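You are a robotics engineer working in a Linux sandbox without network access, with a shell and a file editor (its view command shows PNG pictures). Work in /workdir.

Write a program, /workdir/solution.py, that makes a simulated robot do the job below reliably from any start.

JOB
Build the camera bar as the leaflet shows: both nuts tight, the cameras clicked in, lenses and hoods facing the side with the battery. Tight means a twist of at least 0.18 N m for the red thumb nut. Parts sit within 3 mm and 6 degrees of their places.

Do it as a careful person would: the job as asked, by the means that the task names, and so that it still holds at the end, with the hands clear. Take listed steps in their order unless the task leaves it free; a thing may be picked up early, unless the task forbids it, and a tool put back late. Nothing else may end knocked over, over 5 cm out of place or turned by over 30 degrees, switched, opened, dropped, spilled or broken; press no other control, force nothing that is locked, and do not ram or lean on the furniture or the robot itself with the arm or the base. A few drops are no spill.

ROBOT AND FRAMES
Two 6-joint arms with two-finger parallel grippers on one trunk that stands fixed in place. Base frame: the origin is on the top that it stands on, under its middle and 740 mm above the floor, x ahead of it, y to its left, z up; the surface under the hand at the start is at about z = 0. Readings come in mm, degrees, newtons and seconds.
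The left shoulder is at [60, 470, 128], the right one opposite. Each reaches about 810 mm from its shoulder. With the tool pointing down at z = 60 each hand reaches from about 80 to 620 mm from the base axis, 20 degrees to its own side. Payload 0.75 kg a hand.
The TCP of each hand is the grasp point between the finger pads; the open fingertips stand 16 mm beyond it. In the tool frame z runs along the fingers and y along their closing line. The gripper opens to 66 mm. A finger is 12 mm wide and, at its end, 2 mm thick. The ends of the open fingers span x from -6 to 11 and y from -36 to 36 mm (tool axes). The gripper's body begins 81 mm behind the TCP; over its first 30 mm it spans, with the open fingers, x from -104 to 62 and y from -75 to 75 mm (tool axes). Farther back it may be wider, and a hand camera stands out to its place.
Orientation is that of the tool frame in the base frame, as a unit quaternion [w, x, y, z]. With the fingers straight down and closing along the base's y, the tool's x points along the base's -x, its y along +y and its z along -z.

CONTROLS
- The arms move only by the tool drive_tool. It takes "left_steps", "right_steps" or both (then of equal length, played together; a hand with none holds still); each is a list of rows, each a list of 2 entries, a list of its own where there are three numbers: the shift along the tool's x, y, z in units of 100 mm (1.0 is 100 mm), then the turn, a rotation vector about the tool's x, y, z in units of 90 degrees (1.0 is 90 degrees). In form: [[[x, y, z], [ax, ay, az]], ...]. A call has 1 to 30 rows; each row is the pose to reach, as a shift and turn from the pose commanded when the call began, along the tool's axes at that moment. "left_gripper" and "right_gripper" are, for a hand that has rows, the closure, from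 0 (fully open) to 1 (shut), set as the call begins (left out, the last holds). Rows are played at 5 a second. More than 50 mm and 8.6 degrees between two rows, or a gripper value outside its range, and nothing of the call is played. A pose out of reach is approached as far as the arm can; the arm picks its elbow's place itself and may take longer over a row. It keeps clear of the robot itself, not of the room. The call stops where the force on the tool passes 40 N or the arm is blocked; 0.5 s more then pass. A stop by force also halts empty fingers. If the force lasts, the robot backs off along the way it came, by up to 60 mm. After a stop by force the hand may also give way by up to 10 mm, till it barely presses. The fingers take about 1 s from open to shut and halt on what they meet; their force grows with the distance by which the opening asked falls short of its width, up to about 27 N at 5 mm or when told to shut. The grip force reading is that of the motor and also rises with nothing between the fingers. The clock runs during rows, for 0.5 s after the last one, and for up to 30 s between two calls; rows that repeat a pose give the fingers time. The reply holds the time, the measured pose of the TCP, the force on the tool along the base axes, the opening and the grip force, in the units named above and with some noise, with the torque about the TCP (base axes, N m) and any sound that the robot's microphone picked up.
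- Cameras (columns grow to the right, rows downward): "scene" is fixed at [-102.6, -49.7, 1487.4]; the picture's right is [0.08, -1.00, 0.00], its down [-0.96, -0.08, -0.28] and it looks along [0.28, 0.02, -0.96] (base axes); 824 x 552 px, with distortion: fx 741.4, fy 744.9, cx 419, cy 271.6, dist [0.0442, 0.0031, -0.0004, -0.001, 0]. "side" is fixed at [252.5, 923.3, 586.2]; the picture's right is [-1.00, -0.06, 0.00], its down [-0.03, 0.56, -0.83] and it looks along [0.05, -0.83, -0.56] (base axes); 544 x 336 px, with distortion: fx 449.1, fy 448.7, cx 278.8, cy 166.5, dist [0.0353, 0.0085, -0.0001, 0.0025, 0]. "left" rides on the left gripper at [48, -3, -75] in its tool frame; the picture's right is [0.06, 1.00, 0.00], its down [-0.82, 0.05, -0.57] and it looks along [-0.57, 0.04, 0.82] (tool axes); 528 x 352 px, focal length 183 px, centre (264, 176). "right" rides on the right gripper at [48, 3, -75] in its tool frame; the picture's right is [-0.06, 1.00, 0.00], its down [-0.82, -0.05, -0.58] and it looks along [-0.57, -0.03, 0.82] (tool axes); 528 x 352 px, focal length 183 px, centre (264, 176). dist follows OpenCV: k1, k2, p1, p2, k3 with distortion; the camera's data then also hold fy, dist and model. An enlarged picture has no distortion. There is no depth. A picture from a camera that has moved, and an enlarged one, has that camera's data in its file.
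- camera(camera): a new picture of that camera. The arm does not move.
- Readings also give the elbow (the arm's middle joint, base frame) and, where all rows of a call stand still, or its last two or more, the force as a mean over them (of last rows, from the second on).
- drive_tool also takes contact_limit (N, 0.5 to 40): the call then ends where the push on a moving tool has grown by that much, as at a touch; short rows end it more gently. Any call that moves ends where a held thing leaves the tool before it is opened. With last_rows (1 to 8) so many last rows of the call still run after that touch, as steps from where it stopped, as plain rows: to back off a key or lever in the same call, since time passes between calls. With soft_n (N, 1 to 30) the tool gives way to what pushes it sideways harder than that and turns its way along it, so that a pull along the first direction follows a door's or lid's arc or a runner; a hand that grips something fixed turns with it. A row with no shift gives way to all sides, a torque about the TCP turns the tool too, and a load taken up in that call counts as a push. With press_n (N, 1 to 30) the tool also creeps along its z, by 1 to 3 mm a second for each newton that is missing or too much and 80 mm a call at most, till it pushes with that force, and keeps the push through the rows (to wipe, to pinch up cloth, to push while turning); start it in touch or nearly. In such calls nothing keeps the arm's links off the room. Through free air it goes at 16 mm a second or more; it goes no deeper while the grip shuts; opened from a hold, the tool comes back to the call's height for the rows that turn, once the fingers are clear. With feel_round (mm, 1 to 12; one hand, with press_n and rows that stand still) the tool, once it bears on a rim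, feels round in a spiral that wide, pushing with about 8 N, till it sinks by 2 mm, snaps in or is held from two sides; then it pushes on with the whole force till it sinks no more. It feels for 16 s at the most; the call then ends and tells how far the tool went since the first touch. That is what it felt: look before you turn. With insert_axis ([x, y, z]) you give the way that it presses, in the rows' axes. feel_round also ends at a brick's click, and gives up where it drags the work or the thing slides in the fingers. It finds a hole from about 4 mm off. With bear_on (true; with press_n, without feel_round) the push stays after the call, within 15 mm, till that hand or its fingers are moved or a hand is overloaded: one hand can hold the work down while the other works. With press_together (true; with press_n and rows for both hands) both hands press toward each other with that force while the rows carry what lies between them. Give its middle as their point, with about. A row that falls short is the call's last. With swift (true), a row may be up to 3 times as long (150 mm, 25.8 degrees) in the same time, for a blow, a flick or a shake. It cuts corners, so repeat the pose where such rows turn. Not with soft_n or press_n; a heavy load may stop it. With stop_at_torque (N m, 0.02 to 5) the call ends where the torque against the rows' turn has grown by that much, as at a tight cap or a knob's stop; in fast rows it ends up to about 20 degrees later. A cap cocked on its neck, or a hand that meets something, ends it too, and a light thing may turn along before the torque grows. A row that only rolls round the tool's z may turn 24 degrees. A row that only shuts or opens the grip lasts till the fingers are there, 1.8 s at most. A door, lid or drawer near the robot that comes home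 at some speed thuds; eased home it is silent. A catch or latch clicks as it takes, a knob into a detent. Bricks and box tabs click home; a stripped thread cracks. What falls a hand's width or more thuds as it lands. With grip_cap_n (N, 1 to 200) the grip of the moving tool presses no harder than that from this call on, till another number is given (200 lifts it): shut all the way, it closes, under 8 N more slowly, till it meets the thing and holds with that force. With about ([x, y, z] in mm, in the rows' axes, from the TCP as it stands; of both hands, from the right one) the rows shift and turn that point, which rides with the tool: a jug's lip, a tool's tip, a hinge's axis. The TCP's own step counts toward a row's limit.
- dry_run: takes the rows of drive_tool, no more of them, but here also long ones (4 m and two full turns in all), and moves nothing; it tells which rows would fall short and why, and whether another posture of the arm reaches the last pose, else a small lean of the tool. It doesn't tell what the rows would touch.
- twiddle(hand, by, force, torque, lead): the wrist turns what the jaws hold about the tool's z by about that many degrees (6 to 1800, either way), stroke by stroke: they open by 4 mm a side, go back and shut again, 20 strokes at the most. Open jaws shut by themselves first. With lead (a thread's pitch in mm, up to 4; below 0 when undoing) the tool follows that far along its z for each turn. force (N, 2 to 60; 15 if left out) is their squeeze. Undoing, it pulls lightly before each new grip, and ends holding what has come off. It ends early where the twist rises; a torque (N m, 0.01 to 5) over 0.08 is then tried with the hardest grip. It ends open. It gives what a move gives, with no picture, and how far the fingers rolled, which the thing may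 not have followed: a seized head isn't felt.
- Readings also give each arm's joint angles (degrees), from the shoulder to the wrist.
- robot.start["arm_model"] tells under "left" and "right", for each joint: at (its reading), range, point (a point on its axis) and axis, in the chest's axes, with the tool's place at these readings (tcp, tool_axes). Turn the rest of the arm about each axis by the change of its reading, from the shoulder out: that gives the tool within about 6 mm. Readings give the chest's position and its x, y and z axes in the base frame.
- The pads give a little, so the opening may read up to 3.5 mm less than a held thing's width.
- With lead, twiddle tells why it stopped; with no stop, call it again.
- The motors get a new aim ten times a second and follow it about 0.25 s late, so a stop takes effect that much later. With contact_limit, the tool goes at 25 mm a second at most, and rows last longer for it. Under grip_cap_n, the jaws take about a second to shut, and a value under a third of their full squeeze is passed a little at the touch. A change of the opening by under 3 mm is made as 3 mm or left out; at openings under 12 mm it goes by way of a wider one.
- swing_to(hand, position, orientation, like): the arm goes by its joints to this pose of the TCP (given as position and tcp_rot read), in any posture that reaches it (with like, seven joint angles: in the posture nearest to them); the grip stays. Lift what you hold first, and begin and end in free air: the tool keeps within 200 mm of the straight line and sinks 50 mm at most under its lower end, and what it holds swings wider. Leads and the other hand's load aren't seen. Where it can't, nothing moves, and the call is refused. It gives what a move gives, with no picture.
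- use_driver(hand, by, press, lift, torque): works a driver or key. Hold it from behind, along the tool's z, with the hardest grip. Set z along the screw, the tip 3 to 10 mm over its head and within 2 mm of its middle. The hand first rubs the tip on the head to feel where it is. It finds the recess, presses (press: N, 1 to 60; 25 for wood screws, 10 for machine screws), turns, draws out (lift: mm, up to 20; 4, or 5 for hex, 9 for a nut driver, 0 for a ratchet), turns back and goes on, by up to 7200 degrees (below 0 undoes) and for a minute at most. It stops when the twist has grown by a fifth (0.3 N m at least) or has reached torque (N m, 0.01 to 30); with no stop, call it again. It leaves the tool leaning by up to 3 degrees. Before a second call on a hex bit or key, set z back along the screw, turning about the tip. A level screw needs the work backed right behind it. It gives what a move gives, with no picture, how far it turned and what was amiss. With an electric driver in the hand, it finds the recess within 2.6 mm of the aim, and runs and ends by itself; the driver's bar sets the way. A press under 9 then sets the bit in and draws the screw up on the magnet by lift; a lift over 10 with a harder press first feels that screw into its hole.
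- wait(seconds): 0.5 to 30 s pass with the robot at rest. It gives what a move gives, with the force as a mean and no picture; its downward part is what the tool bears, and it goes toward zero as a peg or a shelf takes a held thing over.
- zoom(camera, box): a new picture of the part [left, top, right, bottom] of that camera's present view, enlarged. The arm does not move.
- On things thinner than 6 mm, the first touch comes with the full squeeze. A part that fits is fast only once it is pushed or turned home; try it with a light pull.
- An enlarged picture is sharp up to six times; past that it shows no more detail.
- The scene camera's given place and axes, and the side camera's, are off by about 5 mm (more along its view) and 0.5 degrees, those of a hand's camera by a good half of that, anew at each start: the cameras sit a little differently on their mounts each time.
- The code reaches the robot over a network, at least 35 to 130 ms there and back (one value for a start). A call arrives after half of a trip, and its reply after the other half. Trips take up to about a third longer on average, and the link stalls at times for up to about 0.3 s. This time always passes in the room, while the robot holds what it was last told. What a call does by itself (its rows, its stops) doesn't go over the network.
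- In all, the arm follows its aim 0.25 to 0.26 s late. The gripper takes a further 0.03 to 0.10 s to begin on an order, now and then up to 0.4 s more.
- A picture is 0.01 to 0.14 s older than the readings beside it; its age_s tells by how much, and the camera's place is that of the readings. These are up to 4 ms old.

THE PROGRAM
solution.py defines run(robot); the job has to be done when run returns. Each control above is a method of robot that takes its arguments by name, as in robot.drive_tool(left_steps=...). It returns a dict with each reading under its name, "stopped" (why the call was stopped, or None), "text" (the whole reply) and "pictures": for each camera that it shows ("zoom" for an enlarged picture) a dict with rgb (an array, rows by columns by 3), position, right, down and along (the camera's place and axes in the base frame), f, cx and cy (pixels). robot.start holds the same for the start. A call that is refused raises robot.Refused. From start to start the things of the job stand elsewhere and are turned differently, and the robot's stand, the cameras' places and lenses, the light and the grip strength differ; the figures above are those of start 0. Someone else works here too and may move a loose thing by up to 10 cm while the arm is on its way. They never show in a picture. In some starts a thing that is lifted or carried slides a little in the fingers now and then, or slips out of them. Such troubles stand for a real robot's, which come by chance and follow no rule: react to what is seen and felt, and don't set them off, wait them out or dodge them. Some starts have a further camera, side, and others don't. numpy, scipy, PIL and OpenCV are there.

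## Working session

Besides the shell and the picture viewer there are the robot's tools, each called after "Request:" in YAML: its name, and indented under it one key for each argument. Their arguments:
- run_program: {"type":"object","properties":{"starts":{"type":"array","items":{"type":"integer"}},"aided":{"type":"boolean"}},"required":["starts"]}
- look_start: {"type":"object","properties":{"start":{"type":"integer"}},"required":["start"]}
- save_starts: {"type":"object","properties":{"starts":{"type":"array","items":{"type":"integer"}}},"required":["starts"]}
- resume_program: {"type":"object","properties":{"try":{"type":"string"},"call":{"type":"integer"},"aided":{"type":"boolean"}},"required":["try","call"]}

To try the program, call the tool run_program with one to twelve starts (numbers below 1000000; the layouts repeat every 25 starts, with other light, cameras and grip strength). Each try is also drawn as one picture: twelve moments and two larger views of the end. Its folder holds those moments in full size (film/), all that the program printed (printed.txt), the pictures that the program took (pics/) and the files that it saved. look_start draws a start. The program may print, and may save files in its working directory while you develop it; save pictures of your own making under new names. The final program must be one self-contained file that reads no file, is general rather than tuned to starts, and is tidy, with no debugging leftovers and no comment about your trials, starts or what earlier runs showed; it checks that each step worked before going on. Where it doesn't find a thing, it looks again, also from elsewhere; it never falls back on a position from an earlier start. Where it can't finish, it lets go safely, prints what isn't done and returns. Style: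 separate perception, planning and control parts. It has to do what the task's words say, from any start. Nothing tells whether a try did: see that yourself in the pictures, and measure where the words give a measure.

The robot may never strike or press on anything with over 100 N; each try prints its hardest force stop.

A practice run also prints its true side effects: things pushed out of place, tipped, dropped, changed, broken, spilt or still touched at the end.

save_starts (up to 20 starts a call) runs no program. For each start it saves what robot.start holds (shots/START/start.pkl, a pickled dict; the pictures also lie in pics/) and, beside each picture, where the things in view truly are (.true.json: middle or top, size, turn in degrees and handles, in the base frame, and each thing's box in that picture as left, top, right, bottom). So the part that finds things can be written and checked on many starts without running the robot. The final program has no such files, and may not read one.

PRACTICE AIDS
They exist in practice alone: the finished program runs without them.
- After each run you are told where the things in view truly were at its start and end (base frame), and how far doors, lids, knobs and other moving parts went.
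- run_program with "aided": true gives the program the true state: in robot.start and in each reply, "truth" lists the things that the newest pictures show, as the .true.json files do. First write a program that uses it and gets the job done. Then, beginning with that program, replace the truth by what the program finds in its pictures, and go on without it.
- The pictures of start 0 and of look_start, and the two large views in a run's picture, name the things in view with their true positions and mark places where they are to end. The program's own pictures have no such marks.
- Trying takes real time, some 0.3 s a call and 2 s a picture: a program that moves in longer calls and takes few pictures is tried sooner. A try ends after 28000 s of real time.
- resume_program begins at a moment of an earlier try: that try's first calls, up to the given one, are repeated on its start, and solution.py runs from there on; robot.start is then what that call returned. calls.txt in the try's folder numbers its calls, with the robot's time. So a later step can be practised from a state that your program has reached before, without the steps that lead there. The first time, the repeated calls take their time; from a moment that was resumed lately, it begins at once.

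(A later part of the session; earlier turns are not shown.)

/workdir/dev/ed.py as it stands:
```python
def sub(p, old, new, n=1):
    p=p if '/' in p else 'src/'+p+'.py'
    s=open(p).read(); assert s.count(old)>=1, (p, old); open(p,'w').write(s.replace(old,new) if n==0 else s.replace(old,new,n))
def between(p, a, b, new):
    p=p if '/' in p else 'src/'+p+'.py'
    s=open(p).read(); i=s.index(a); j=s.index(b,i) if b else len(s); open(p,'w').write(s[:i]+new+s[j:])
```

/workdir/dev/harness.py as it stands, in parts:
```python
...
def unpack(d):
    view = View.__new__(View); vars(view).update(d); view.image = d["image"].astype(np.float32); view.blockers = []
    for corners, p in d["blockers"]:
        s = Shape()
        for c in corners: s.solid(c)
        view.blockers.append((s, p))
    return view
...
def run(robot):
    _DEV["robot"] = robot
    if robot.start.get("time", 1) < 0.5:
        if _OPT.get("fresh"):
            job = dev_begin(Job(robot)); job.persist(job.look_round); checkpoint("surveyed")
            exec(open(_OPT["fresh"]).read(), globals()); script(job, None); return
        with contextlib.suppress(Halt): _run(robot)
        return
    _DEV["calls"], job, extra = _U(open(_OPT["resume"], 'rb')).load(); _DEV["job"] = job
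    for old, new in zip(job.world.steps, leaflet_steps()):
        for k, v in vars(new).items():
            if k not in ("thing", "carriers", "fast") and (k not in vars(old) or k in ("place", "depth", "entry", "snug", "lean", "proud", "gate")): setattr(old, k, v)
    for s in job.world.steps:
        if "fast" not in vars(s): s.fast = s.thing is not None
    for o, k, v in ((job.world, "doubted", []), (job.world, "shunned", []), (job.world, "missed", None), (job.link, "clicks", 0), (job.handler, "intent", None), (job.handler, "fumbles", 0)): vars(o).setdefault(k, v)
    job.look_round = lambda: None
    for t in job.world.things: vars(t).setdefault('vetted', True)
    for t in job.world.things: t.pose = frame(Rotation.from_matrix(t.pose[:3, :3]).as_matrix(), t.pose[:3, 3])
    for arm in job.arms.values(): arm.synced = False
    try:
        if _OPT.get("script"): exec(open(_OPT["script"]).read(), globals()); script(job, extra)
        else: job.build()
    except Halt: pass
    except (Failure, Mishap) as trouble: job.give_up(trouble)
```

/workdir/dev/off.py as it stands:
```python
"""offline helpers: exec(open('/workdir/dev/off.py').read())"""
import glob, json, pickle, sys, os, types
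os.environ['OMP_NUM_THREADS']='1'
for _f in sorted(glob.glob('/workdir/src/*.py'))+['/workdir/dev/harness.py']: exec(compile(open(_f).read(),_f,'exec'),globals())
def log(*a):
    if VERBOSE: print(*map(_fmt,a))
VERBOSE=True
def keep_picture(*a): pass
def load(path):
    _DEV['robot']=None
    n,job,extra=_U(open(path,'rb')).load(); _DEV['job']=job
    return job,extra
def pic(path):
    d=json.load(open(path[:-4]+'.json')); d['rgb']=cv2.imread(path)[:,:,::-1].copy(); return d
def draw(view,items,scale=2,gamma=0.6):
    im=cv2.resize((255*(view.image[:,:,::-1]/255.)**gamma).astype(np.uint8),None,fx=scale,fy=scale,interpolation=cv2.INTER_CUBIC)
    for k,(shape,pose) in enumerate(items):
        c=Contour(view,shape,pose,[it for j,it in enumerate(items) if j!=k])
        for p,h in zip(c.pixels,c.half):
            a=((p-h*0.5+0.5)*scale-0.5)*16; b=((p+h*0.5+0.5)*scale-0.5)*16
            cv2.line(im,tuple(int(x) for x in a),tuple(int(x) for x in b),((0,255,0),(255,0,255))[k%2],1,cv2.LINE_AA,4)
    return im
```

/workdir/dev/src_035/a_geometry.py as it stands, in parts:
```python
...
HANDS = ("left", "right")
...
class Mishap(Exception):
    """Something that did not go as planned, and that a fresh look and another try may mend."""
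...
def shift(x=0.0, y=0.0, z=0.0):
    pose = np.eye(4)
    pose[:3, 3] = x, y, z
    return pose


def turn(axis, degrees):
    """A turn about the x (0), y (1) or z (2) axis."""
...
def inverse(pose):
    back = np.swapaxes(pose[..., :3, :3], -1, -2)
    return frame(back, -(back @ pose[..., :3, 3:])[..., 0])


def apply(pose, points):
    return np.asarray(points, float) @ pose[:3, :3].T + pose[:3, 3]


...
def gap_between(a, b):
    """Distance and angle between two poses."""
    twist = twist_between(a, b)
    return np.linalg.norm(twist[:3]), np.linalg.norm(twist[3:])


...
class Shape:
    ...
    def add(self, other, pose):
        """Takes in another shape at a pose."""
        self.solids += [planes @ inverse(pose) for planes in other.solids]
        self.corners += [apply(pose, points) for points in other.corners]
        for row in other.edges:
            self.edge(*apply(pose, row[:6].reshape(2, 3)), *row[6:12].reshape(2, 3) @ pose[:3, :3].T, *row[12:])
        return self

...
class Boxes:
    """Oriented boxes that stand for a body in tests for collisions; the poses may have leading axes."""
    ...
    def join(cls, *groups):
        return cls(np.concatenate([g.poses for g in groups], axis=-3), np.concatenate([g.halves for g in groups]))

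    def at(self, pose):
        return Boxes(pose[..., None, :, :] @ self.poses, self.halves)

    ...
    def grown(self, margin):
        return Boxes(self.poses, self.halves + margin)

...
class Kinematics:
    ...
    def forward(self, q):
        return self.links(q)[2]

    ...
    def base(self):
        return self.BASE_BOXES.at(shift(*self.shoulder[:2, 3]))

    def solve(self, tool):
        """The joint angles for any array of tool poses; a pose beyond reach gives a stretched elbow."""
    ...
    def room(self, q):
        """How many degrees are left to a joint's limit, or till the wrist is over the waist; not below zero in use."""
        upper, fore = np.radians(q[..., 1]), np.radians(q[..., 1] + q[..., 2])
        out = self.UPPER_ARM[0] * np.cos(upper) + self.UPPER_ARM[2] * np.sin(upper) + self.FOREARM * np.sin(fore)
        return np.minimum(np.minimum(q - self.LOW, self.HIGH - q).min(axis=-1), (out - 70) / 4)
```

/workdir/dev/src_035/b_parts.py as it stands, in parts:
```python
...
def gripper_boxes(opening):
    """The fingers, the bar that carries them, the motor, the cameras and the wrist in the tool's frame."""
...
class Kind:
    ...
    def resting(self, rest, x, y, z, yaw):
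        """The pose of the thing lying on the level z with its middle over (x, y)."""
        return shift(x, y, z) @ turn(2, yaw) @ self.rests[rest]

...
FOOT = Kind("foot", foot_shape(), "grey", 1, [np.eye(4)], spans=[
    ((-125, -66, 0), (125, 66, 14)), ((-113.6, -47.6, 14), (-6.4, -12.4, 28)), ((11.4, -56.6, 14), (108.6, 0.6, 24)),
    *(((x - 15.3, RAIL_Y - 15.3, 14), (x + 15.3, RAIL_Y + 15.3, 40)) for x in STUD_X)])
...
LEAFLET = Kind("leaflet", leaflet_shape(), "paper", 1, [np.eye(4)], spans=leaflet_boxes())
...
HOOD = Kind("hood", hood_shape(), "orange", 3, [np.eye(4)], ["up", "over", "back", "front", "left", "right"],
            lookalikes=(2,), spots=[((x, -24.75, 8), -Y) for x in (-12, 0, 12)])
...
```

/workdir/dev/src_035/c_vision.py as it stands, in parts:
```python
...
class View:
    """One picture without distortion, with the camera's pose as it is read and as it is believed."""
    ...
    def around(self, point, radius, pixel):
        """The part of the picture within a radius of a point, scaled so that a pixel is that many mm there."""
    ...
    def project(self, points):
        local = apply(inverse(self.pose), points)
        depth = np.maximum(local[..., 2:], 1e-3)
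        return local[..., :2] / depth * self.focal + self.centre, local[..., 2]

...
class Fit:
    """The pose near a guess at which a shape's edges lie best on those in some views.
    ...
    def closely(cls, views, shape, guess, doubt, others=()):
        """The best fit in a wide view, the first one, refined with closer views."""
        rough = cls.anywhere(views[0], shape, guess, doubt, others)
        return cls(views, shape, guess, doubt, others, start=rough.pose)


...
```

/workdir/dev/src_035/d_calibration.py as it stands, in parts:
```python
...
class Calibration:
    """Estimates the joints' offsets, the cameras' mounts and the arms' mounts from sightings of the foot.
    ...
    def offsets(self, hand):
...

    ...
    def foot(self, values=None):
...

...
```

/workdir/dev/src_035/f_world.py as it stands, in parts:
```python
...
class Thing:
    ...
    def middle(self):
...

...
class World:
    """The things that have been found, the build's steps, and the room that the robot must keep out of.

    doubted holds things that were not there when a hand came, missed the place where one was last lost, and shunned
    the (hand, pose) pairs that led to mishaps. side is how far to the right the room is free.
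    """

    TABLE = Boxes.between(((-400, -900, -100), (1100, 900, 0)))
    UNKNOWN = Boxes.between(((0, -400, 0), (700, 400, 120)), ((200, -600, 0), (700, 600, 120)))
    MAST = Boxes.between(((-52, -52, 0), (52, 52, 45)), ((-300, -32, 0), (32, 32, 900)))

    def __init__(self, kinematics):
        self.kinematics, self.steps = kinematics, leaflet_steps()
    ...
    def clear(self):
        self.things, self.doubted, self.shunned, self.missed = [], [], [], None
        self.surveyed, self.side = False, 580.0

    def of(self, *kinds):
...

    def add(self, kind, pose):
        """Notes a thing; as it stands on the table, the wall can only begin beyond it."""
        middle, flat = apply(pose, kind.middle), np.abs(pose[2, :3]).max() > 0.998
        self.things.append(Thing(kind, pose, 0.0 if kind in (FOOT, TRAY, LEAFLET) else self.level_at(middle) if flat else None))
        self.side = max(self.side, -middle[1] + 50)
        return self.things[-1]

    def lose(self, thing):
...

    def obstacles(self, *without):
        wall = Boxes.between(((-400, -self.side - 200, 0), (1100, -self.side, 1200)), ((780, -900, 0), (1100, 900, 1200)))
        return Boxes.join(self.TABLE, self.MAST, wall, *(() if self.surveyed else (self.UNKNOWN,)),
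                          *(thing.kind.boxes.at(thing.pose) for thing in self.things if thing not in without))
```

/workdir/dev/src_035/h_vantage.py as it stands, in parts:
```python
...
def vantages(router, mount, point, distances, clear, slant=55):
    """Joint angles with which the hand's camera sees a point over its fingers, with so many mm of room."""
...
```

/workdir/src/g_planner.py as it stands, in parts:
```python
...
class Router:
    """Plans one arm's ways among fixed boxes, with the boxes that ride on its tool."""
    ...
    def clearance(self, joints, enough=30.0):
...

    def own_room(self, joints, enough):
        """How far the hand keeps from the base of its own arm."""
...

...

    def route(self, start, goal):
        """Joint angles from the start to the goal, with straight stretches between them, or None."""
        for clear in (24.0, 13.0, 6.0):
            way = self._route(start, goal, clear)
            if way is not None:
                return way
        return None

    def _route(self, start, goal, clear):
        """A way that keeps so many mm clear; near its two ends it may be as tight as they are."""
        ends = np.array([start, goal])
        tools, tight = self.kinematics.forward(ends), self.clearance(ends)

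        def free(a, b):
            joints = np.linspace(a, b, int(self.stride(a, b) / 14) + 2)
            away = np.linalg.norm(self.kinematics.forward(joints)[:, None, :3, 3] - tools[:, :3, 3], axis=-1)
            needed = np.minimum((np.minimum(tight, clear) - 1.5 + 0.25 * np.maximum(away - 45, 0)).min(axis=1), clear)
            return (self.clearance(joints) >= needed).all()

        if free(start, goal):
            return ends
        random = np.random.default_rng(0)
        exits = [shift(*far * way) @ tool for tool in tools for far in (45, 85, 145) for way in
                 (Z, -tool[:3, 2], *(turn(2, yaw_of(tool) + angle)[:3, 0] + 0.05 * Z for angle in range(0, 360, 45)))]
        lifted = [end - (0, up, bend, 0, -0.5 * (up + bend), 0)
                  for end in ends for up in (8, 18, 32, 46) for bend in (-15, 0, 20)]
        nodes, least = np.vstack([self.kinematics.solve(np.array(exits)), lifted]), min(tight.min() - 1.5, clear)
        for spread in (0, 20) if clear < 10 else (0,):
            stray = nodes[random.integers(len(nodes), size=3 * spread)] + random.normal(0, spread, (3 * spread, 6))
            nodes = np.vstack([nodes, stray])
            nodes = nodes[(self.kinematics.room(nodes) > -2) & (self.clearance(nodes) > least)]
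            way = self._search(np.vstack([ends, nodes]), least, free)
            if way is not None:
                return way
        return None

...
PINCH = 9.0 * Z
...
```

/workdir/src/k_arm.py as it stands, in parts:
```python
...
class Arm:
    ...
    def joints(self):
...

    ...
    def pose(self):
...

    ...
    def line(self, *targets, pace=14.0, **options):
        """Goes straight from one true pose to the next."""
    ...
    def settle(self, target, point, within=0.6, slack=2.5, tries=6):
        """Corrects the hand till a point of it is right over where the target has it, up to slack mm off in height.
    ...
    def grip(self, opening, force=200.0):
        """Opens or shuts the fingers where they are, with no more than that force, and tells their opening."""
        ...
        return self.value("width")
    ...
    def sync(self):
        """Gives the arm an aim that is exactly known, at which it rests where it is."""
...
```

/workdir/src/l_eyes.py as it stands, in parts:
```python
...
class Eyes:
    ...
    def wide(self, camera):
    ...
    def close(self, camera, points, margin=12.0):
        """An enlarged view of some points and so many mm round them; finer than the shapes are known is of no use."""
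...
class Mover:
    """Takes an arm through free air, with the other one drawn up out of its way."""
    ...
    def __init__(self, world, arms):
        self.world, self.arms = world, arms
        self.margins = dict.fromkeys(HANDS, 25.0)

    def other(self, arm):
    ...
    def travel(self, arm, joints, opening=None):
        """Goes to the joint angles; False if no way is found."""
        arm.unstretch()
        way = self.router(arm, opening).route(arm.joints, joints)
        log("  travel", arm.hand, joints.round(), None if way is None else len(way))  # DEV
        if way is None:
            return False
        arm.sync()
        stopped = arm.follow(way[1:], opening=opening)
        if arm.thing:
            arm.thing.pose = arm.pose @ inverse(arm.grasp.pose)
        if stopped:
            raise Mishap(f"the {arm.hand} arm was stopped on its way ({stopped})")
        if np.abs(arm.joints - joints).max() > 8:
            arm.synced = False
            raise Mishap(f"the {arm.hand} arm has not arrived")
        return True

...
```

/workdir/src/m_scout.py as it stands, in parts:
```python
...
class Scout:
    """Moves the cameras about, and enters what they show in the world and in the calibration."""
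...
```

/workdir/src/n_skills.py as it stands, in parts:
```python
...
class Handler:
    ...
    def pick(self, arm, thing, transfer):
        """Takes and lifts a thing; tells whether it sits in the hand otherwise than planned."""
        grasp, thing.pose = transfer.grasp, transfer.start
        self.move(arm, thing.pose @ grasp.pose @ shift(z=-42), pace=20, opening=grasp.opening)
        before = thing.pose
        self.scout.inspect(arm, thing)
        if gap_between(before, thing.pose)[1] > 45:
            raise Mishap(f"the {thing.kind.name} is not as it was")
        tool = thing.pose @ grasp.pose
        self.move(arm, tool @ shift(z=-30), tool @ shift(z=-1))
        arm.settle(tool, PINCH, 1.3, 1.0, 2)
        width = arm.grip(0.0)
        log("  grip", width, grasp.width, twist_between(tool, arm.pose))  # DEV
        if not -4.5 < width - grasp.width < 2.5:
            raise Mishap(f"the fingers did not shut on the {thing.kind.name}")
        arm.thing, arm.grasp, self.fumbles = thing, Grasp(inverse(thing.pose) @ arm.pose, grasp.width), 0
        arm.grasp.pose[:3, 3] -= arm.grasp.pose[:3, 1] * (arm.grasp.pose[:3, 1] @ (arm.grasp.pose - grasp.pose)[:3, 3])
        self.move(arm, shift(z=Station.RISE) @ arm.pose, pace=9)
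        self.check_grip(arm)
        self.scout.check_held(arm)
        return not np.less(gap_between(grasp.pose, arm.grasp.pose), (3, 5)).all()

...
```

```bash
cd /workdir && grep -h leaflet runs/038_start*/log.txt runs/034_start*/log.txt | cut -c1-80; cat > /tmp/v.py <<'EOF'
exec(open('/workdir/dev/off.py').read())
f=sorted(glob.glob('runs/038_start26/dumps/*table*'))[0]
d=pickle.load(open(f,'rb')); v=unpack(d['views'][0])
lf=[p for n,p,b in d['things'] if n=='leaflet'][0]
print(lf)
job,_=load(sorted(glob.glob('runs/038_start26/state/*.pkl'))[0])
arm=job.arms['right']; k=arm.kinematics
q=np.array([19.1, 41.6, 61.6, -3.5, 68.6, 11.7])*arm.nominal.senses+job.scout.calibration.offsets('right')
body=k.body(q,gripper_boxes(61))
print(k.forward(q))
print([round(float(Boxes(body.poses[i:i+1],body.halves[i:i+1]).clearance(LEAFLET.boxes.at(lf),99.))) for i in range(len(body.halves))])
im=draw(v,[(LEAFLET.shape,lf)],1)
cv2.imwrite('pics/v.png',cv2.resize(im,None,fx=0.55,fy=0.55,interpolation=cv2.INTER_AREA))
EOF
python3 /tmp/v.py
```

```text
  16   leaflet 0.84 [467.1 21.85 4.25]
  92   leaflet 0.84 [469.47 7.4 2.94]
  16   leaflet 0.84 [522.04 -57.24 2.05]
  91   leaflet 0.85 [520.98 -40.31 3.56]
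  19   leaflet 0.85 [518.36 -46.98 9.99]
  97   leaflet 0.85 [511.2 -39.57 4.89]
  13   leaflet 0.84 [511.47 -37.45 -1.68]
  87   leaflet 0.84 [516.96 -39.31 -0.14]
  13   leaflet 0.83 [513.48 7.25 4.07]
  89   leaflet 0.83 [522.74 9.87 3.97]
  10   leaflet 0.83 [475.26 8.15 2.61]
  16   leaflet 0.85 [451.75 15.17 -1.36]
  94   leaflet 0.85 [466.41 7.55 6.15]
  13   leaflet 0.83 [516.45 -45.79 -2.82]
  88   leaflet 0.83 [515.25 -46.23 1.15]
  16   leaflet 0.85 [513.86 -29.47 4.9]
  97   leaflet 0.84 [515.01 -36.78 8.94]
  16   leaflet 0.85 [512.1 -4.83 -5.09]
  95   leaflet 0.85 [518.92 -4.76 5.23]
  16   leaflet 0.83 [523.56 4.92 -0.74]
  89   leaflet 0.83 [520.13 8.34 3.6]
  13   leaflet 0.83 [519.85 43.16 4.66]
  89   leaflet 0.83 [518.85 27.84 3.94]
  16   leaflet 0.85 [524.48 -48.48 2.81]
  93   leaflet 0.85 [519.02 -39.07 4.17]
  19   leaflet 0.85 [466.83 0.95 4.44]
  99   leaflet 0.85 [468.53 -3.41 3.18]
  16   leaflet 0.85 [471.49 17.57 8.32]
  93   leaflet 0.85 [466.64 12.53 5.6]
[[  1.     0.     0.01 469.47]
 [ -0.     1.     0.     7.4 ]
 [ -0.01  -0.     1.     2.94]
 [  0.     0.     0.     1.  ]]
[[  -0.98   -0.14    0.13  596.34]
 [  -0.13    0.99    0.02 -301.19]
 [  -0.13    0.     -0.99   46.55]
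 [   0.      0.      0.      1.  ]]
[99, 99, 99, 50, 99, 99, 99, 99, 99, 99, 99, 99, 59, 56, 53, 48, 42, 35, 41, 40, 20, 40, 55, 68, 89, 62]
```

View /workdir/pics/v.png

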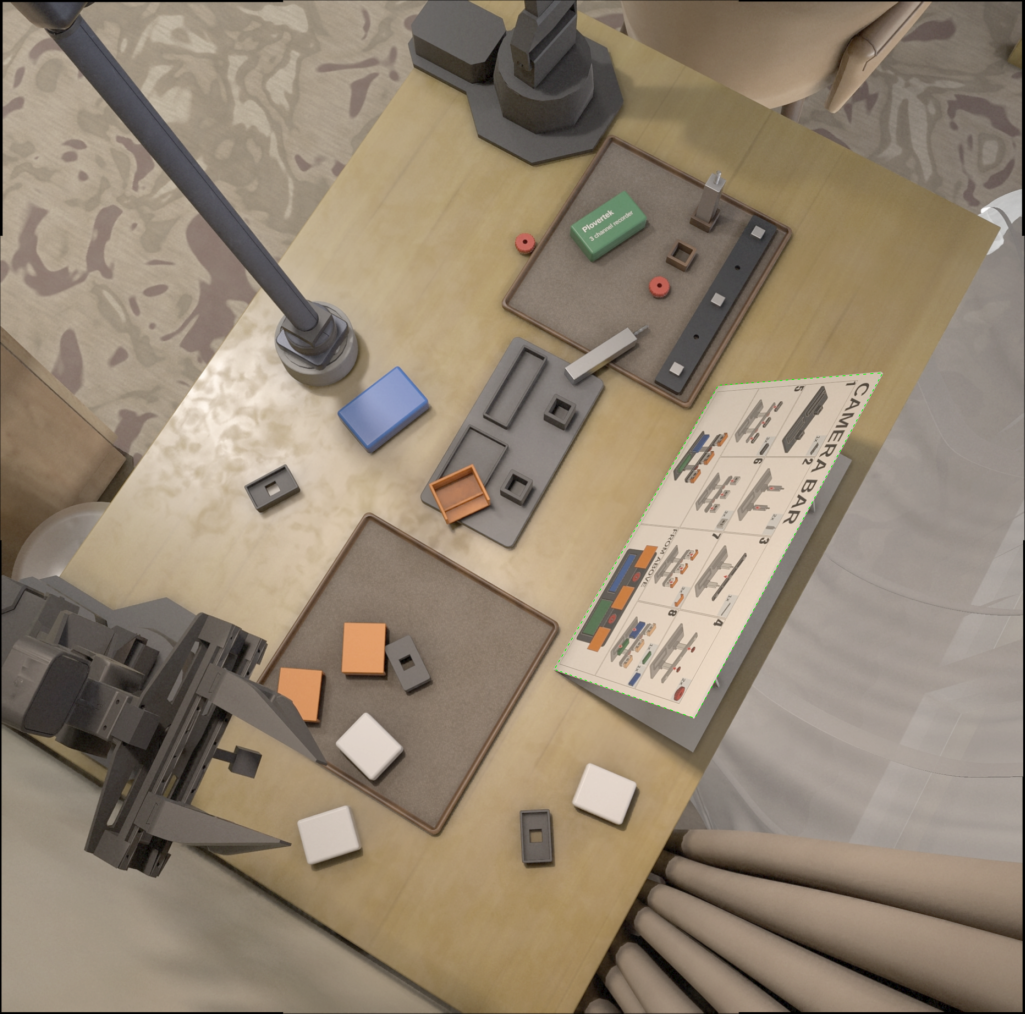

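```bash
cd /workdir && grep -E "calibration|found" runs/038_start33/log.txt | cut -c1-200; grep -A1 "^7[0-8] " runs/038_start33/replies.txt | grep -o -E "right_joint angles[^|]*|left_joint angles[^|]*" | tail -4; cat > /tmp/v.py <<'EOF'
exec(open('/workdir/dev/off.py').read())
start=pickle.load(open('/workdir/shots/8/start.pkl','rb'))
cal=Calibration(start); world=World(cal.kinematics)
world.add(FOOT, shift(309,-8,0)@turn(2,177))
k=cal.kinematics['right']; kl=cal.kinematics['left']
other=Boxes.join(kl.body(Mover.PARKED['left'],gripper_boxes(66)),kl.base())
r=Router(k,gripper_boxes(66).grown(25.),Boxes.join(world.obstacles(),other))
for q in ([136,-4,131,-70,93,-48],[136,-3,132,-70,93,-48],[135,-5,131,-69,94,-48]):
    q=np.array(q,float)
    print(k.forward(q)[:3,2:].T.round(2), r.clearance(q), r.own_room(q,99.), k.room(q))
    for a,b in ((q,Mover.PARKED['right']),(q,np.array([56,40,33,4,104,-114.])),(np.array([56,40,33,4,104,-114.]),q)):
        w=r.route(a,b); print(None if w is None else w.round())
EOF
python3 /tmp/v.py
```

```text
  10   found foot 0.95 [309.26 5.31 19.96] [-0 -0 1]
left_joint angles: [8.0, -6.3, 0.0, 34.5, -0.8, 30.1, 2.1] 
right_joint angles: [150.4, -8.6, 0.0, 113.6, -66.0, 110.6, -57.7] 
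left_joint angles: [8.0, -6.4, 0.0, 34.5, -0.8, 30.1, 2.2] 
right_joint angles: [150.5, -10.7, 0.0, 108.0, -68.7, 113.6, -64.7] 
[[   0.83    0.5    -0.24]
 [  25.68 -176.35  202.7 ]] 27.791406307669348 99.0 14.0
None
[[ 136.   -4.  131.  -70.   93.  -48.]
 [  56.   -6.   48.    4.  120. -114.]
 [  56.   40.   33.    4.  104. -114.]]
[[  56.   40.   33.    4.  104. -114.]
 [  56.   -6.   48.    4.  120. -114.]
 [ 136.   -4.  131.  -70.   93.  -48.]]
[[   0.84    0.5    -0.23]
 [  27.71 -178.3   195.48]] 23.35635743085856 95.77349069952841 14.0
None
[[ 136.   -3.  132.  -70.   93.  -48.]
 [  56.   -6.   48.    4.  120. -114.]
 [  56.   40.   33.    4.  104. -114.]]
[[  56.   40.   33.    4.  104. -114.]
 [  56.   -6.   48.    4.  120. -114.]
 [ 136.   -3.  132.  -70.   93.  -48.]]
[[   0.85    0.47   -0.25]
 [  34.07 -181.05  206.14]] 23.68772616715023 96.4124959441733 15.0
None
[[ 135.   -5.  131.  -69.   94.  -48.]
 [  56.   -6.   48.    4.  120. -114.]
 [  56.   40.   33.    4.  104. -114.]]
[[  56.   40.   33.    4.  104. -114.]
 [  56.   -6.   48.    4.  120. -114.]
 [ 135.   -5.  131.  -69.   94.  -48.]]
```

```bash
cd /workdir && python3 - <<'EOF'
exec(open('dev/ed.py').read())
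sub('g_planner', '''    def route(self, start, goal):
        """Joint angles from the start to the goal, with straight stretches between them, or None."""
        for clear in (24.0, 13.0, 6.0):
            way = self._route(start, goal, clear)
''', '''    def route(self, start, goal, trail=()):
        """Joint angles from the start to the goal, with straight stretches between them, or None.

        trail holds joint angles by which the arm has come, and which may lead it out again.
        """
        for clear in (24.0, 13.0, 6.0):
            way = self._route(start, goal, trail, clear)
''')
sub('g_planner', "    def _route(self, start, goal, clear):", "    def _route(self, start, goal, trail, clear):")
sub('g_planner', '''        nodes, least = np.vstack([self.kinematics.solve(np.array(exits)), lifted]), min(tight.min() - 1.5, clear)
''', '''        swung = [end + (waist, 0, 0, 0, 0, 0) for end in ends for waist in (-60, -30, 30, 60)]
        nodes = np.vstack([self.kinematics.solve(np.array(exits)), lifted, swung, *trail])
        least = min(tight.min() - 1.5, clear)
''')
sub('l_eyes', "        self.margins = dict.fromkeys(HANDS, 25.0)\n", "        self.margins, self.trails = dict.fromkeys(HANDS, 25.0), dict.fromkeys(HANDS, ())\n")
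sub('l_eyes', "route(arm.joints, joints)\n", "route(arm.joints, joints, self.trails[arm.hand])\n")
sub('l_eyes', '''            return False
        arm.sync()
''', '''            return False
        self.trails[arm.hand] = (*self.trails[arm.hand], *way[:-1])[-12:]
        arm.sync()
''')
sub('dev/harness.py', '(job.handler, "fumbles", 0))', '(job.handler, "fumbles", 0), (job.mover, "trails", dict.fromkeys(HANDS, ())))')
sub('f_world', '''        wall = Boxes.between(((-400, -self.side - 200, 0), (1100, -self.side, 1200)), ((780, -900, 0), (1100, 900, 1200)))
''', '''        far = max((thing.pose[0, 3] for thing in self.of(LEAFLET)), default=460.0) + 200
        wall = Boxes.between(((-400, -self.side - 200, 0), (1100, -self.side, 1200)), ((far, -900, 0), (1100, 900, 1200)))
''')
sub('f_world', '''    def obstacles(self, *without):
''', '''    def obstacles(self, *without):
        """The table first, the robot's mast, the room to the right and behind the leaflet's stand, and the things."""
''')
sub('n_skills', '''        arm.settle(tool, PINCH, 1.3, 1.0, 2)
        width = arm.grip(0.0)
''', '''        arm.settle(tool, PINCH, 1.3, 1.0, 2)
        if gap_between(tool, arm.pose)[0] > 7:
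            raise Mishap(f"the hand does not get to the {thing.kind.name}")
        width = arm.grip(0.0)
''')
EOF
grep -h " grip " runs/034_start*/log.txt | awk '{gsub(/[\[\]]/,""); d=sqrt($5*$5+$6*$6+$7*$7); print d}' | sort -n | tail -5 | tr '\n' ' '
cat > /tmp/v.py <<'EOF'
exec(open('/workdir/dev/off.py').read())
import time
start=pickle.load(open('/workdir/shots/8/start.pkl','rb'))
cal=Calibration(start); world=World(cal.kinematics)
world.add(FOOT, shift(309,-8,0)@turn(2,177))
k=cal.kinematics['right']; kl=cal.kinematics['left']
other=Boxes.join(kl.body(Mover.PARKED['left'],gripper_boxes(66)),kl.base())
r=Router(k,gripper_boxes(66).grown(25.),Boxes.join(world.obstacles(),other))
print(r.route(np.array([136,-4,131,-70,93,-48.]),Mover.PARKED['right']))
mount=inverse(k.forward(k.joints(start)))@View(start['pictures']['right']).read
ch=np.vstack([vantages(r,mount,world.foot.middle,d,20,65) for d in ((240,360),(360,600))])
t=time.time(); bad=[q for q in ch if r.route(q,Mover.PARKED['right']) is None]
print(len(ch),len(bad),time.time()-t); print(np.round(bad))
EOF
python3 /tmp/v.py; for i in 0 1 2 3 4 5 6 7 8 9 10 11 12; do python3 -c "
import json,glob
d=json.load(open(sorted(glob.glob('shots/$i/pics/*scene*.true.json'))[0])); d=d if isinstance(d,list) else d['things']
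print($i, max(e['centre'][0] for e in d if 'centre' in e), end='; ')"; done
```

```text
3.54481 3.83788 4.18518 31.4288 34.8378 None
274 0 1.5249824523925781
[]
0 580.0; 1 595.0; 2 462.0; 3 560.0; 4 534.0; 5 456.0; 6 462.0; 7 669.0; 8 423.0; 9 537.0; 10 596.0; 11 555.0; 12 592.0; 
```

```bash
cd /workdir && python3 - <<'EOF'
exec(open('dev/ed.py').read())
sub('f_world', '''        far = max((thing.pose[0, 3] for thing in self.of(LEAFLET)), default=460.0) + 200
        wall = Boxes.between(((-400, -self.side - 200, 0), (1100, -self.side, 1200)), ((far, -900, 0), (1100, 900, 1200)))
''', '''        wall = Boxes.between(((-400, -self.side - 200, 0), (1100, -self.side, 1200)), ((self.far, -900, 0), (1100, 900, 1200)))
''')
sub('f_world', '''the room to the right and behind the leaflet's stand, and the things."""''', '''the room beyond the table, and the things."""''')
sub('f_world', "        self.surveyed, self.side = False, 580.0\n", "        self.surveyed, self.side, self.far = False, 580.0, 660.0\n")
sub('f_world', '''        self.side = max(self.side, -middle[1] + 50)
''', '''        self.side = max(self.side, -middle[1] + 50)
        self.far = max(self.far, pose[0, 3] + 200 if kind is LEAFLET else middle[0] + 45)
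''')
sub('f_world', "side is how far to the right the room is free.", "side and far tell how far to the right and ahead the room is free.")
sub('dev/harness.py', '(job.handler, "fumbles", 0),', '(job.handler, "fumbles", 0), (job.world, "far", 720.0),')
EOF
cat > /tmp/v.py <<'EOF'
exec(open('/workdir/dev/off.py').read())
fs=sorted(glob.glob('runs/038_start*/dumps/*hand*'))
ims=[]
for n,f in enumerate(fs):
    d=pickle.load(open(f,'rb')); e=d['true']
    if n%2==0: print(n,f[9:16],d['kind'],e and (e['centre'],e['tilt'],e['yaw'],e['foot_top_z']), '|', end=' ')
    if n%2==0: print()
EOF
python3 /tmp/v.py
```

```text
0 start26 hood ([264.0, -79.0, 38.0], 180, -124.0, [24.0, 51.0]) | 
2 start26 cradle ([315.0, -286.0, 14.0], 180, -32.0, [4.0, 24.0]) | 
4 start26 upright ([326.0, 182.0, 22.0], 94, 90.0, [7.0, 36.0]) | 
6 start26 battery ([119.0, -29.0, 14.0], 90, -109.0, [0.0, 28.0]) | 
8 start26 camera ([390.0, -282.0, 18.0], 90, -2.0, [4.0, 32.0]) | 
10 start26 nut ([281.0, 299.0, 12.0], 180, 40.0, [4.0, 19.0]) | 
12 start26 hood ([275.0, -469.0, 25.0], 90, 2.0, [0.0, 50.0]) | 
14 start26 recorder ([255.0, 343.0, 18.0], 0, 68.0, [4.0, 32.0]) | 
16 start26 cradle ([108.0, -146.0, 10.0], 0, 46.0, [0.0, 20.0]) | 
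18 start26 camera None | 
20 start27 battery ([283.0, -44.0, 33.0], 101, -174.0, [0.0, 66.0]) | 
22 start27 hood ([390.0, -16.0, 28.0], 180, 3.0, [14.0, 41.0]) | 
24 start27 upright ([376.0, 179.0, 17.0], 95, 90.0, [2.0, 33.0]) | 
26 start27 hood ([456.0, -312.0, 18.0], 180, 89.0, [4.0, 31.0]) | 
28 start27 camera ([97.0, 81.0, 14.0], 90, 41.0, [0.0, 28.0]) | 
30 start27 cradle ([406.0, -136.0, 24.0], 0, 77.0, [14.0, 34.0]) | 
32 start27 nut ([359.0, 8.0, 26.0], 90, 34.0, [9.0, 43.0]) | 
34 start27 upright ([356.0, 310.0, 14.0], 90, 174.0, [4.0, 24.0]) | 
36 start27 camera None | 
38 start28 upright ([394.0, 103.0, 19.0], 83, -51.0, [0.0, 38.0]) | 
40 start28 camera ([380.0, -219.0, 24.0], 101, -6.0, [4.0, 44.0]) | 
42 start28 nut ([334.0, 90.0, 10.0], 42, 72.0, [-7.0, 27.0]) | 
44 start28 upright ([411.0, 274.0, 17.0], 88, 51.0, [4.0, 29.0]) | 
46 start28 camera ([149.0, 56.0, 14.0], 90, -78.0, [0.0, 28.0]) | 
48 start28 hood ([272.0, -293.0, 18.0], 0, 42.0, [4.0, 31.0]) | 
50 start28 nut ([345.0, 215.0, 12.0], 0, -102.0, [4.0, 19.0]) | 
52 start28 cradle ([386.0, -307.0, 14.0], 0, 165.0, [4.0, 24.0]) | 
54 start28 hood ([352.0, -157.0, 21.0], 159, 9.0, [0.0, 43.0]) | 
56 start28 camera None | 
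58 start30 upright ([429.0, 165.0, 26.0], 90, -161.0, [16.0, 36.0]) | 
60 start30 cradle ([350.0, -617.0, 10.0], 180, -169.0, [0.0, 20.0]) | 
62 start30 camera ([466.0, -264.0, 35.0], 0, -94.0, [4.0, 66.0]) | 
64 start30 upright ([283.0, -110.0, 30.0], 94, 166.0, [16.0, 45.0]) | 
66 start30 cradle ([75.0, -203.0, 10.0], 0, 78.0, [0.0, 20.0]) | 
68 start30 hood ([343.0, -6.0, 34.0], 18, 87.0, [14.0, 55.0]) | 
70 start30 recorder ([282.0, 126.0, 29.0], 90, -176.0, [4.0, 54.0]) | 
72 start30 cradle ([288.0, -210.0, 21.0], 14, -96.0, [4.0, 38.0]) | 
74 start30 hood None | 
76 start30 nut None | 
78 start30 battery None | 
80 start30 camera None | 
82 start32 cradle ([466.0, -109.0, 10.0], 0, -19.0, [0.0, 20.0]) | 
84 start32 recorder ([266.0, 204.0, 24.0], 7, -85.0, [4.0, 43.0]) | 
86 start32 hood ([471.0, -53.0, 14.0], 180, -125.0, [0.0, 27.0]) | 
88 start32 camera ([325.0, 80.0, 44.0], 73, 113.0, [19.0, 70.0]) | 
90 start32 camera ([373.0, -471.0, 21.0], 82, 141.0, [0.0, 42.0]) | 
92 start32 nut ([176.0, 44.0, 8.0], 0, 42.0, [0.0, 15.0]) | 
94 start32 hood ([301.0, -43.0, 33.0], 14, -90.0, [14.0, 52.0]) | 
96 start32 cradle ([38.0, -122.0, 10.0], 0, 19.0, [0.0, 20.0]) | 
98 start32 camera None | 
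100 start32 hood ([216.0, -244.0, 30.0], 68, -138.0, [-1.0, 60.0]) | 
102 start32 nut ([439.0, 73.0, 10.0], 42, -124.0, [-7.0, 27.0]) | 
104 start32 upright ([331.0, 246.0, 67.0], 0, -78.0, [4.0, 130.0]) | 
```

```bash
cd /workdir && cat > /tmp/v.py <<'EOF'
exec(open('/workdir/dev/off.py').read())
fs=sorted(glob.glob('runs/038_start*/dumps/*hand*'))
ims=[]
for n in (26,27,86,87):
    d=pickle.load(open(fs[n],'rb')); e=d['true']; wide,close=map(unpack,d['views'])
    best=None
    for yaw in (0,180,90,270):
      for sg in (1,-1):
        g=HOOD.resting('over',*e['centre'][:2],e['foot_top_z'][0],sg*e['yaw']+yaw)
        f=Fit.closely([wide.around(np.array(e['centre']),110,0.6),close],HOOD.shape,g,Scout.RESTING)
        if best is None or f.score>best.score: best=f
    print(best.score)
    im=draw(close,[(HOOD.shape,best.pose)],1)
    for y in (-10,-5,0):
        p=close.project(apply(best.pose,np.array([(-27,y,24.8),(-20,y,24.8)])))[0]
        cv2.line(im,tuple(p[0].round().astype(int)),tuple(p[1].round().astype(int)),(255,0,0),1)
    ims.append(cv2.resize(im,(660,440)))
cv2.imwrite('pics/v.png',np.vstack([np.hstack(ims[:2]),np.hstack(ims[2:])]))
EOF
python3 /tmp/v.py
```

```text
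0.8652719363370991
0.8693802876800859
0.819223077407188
0.3360650756160915
```

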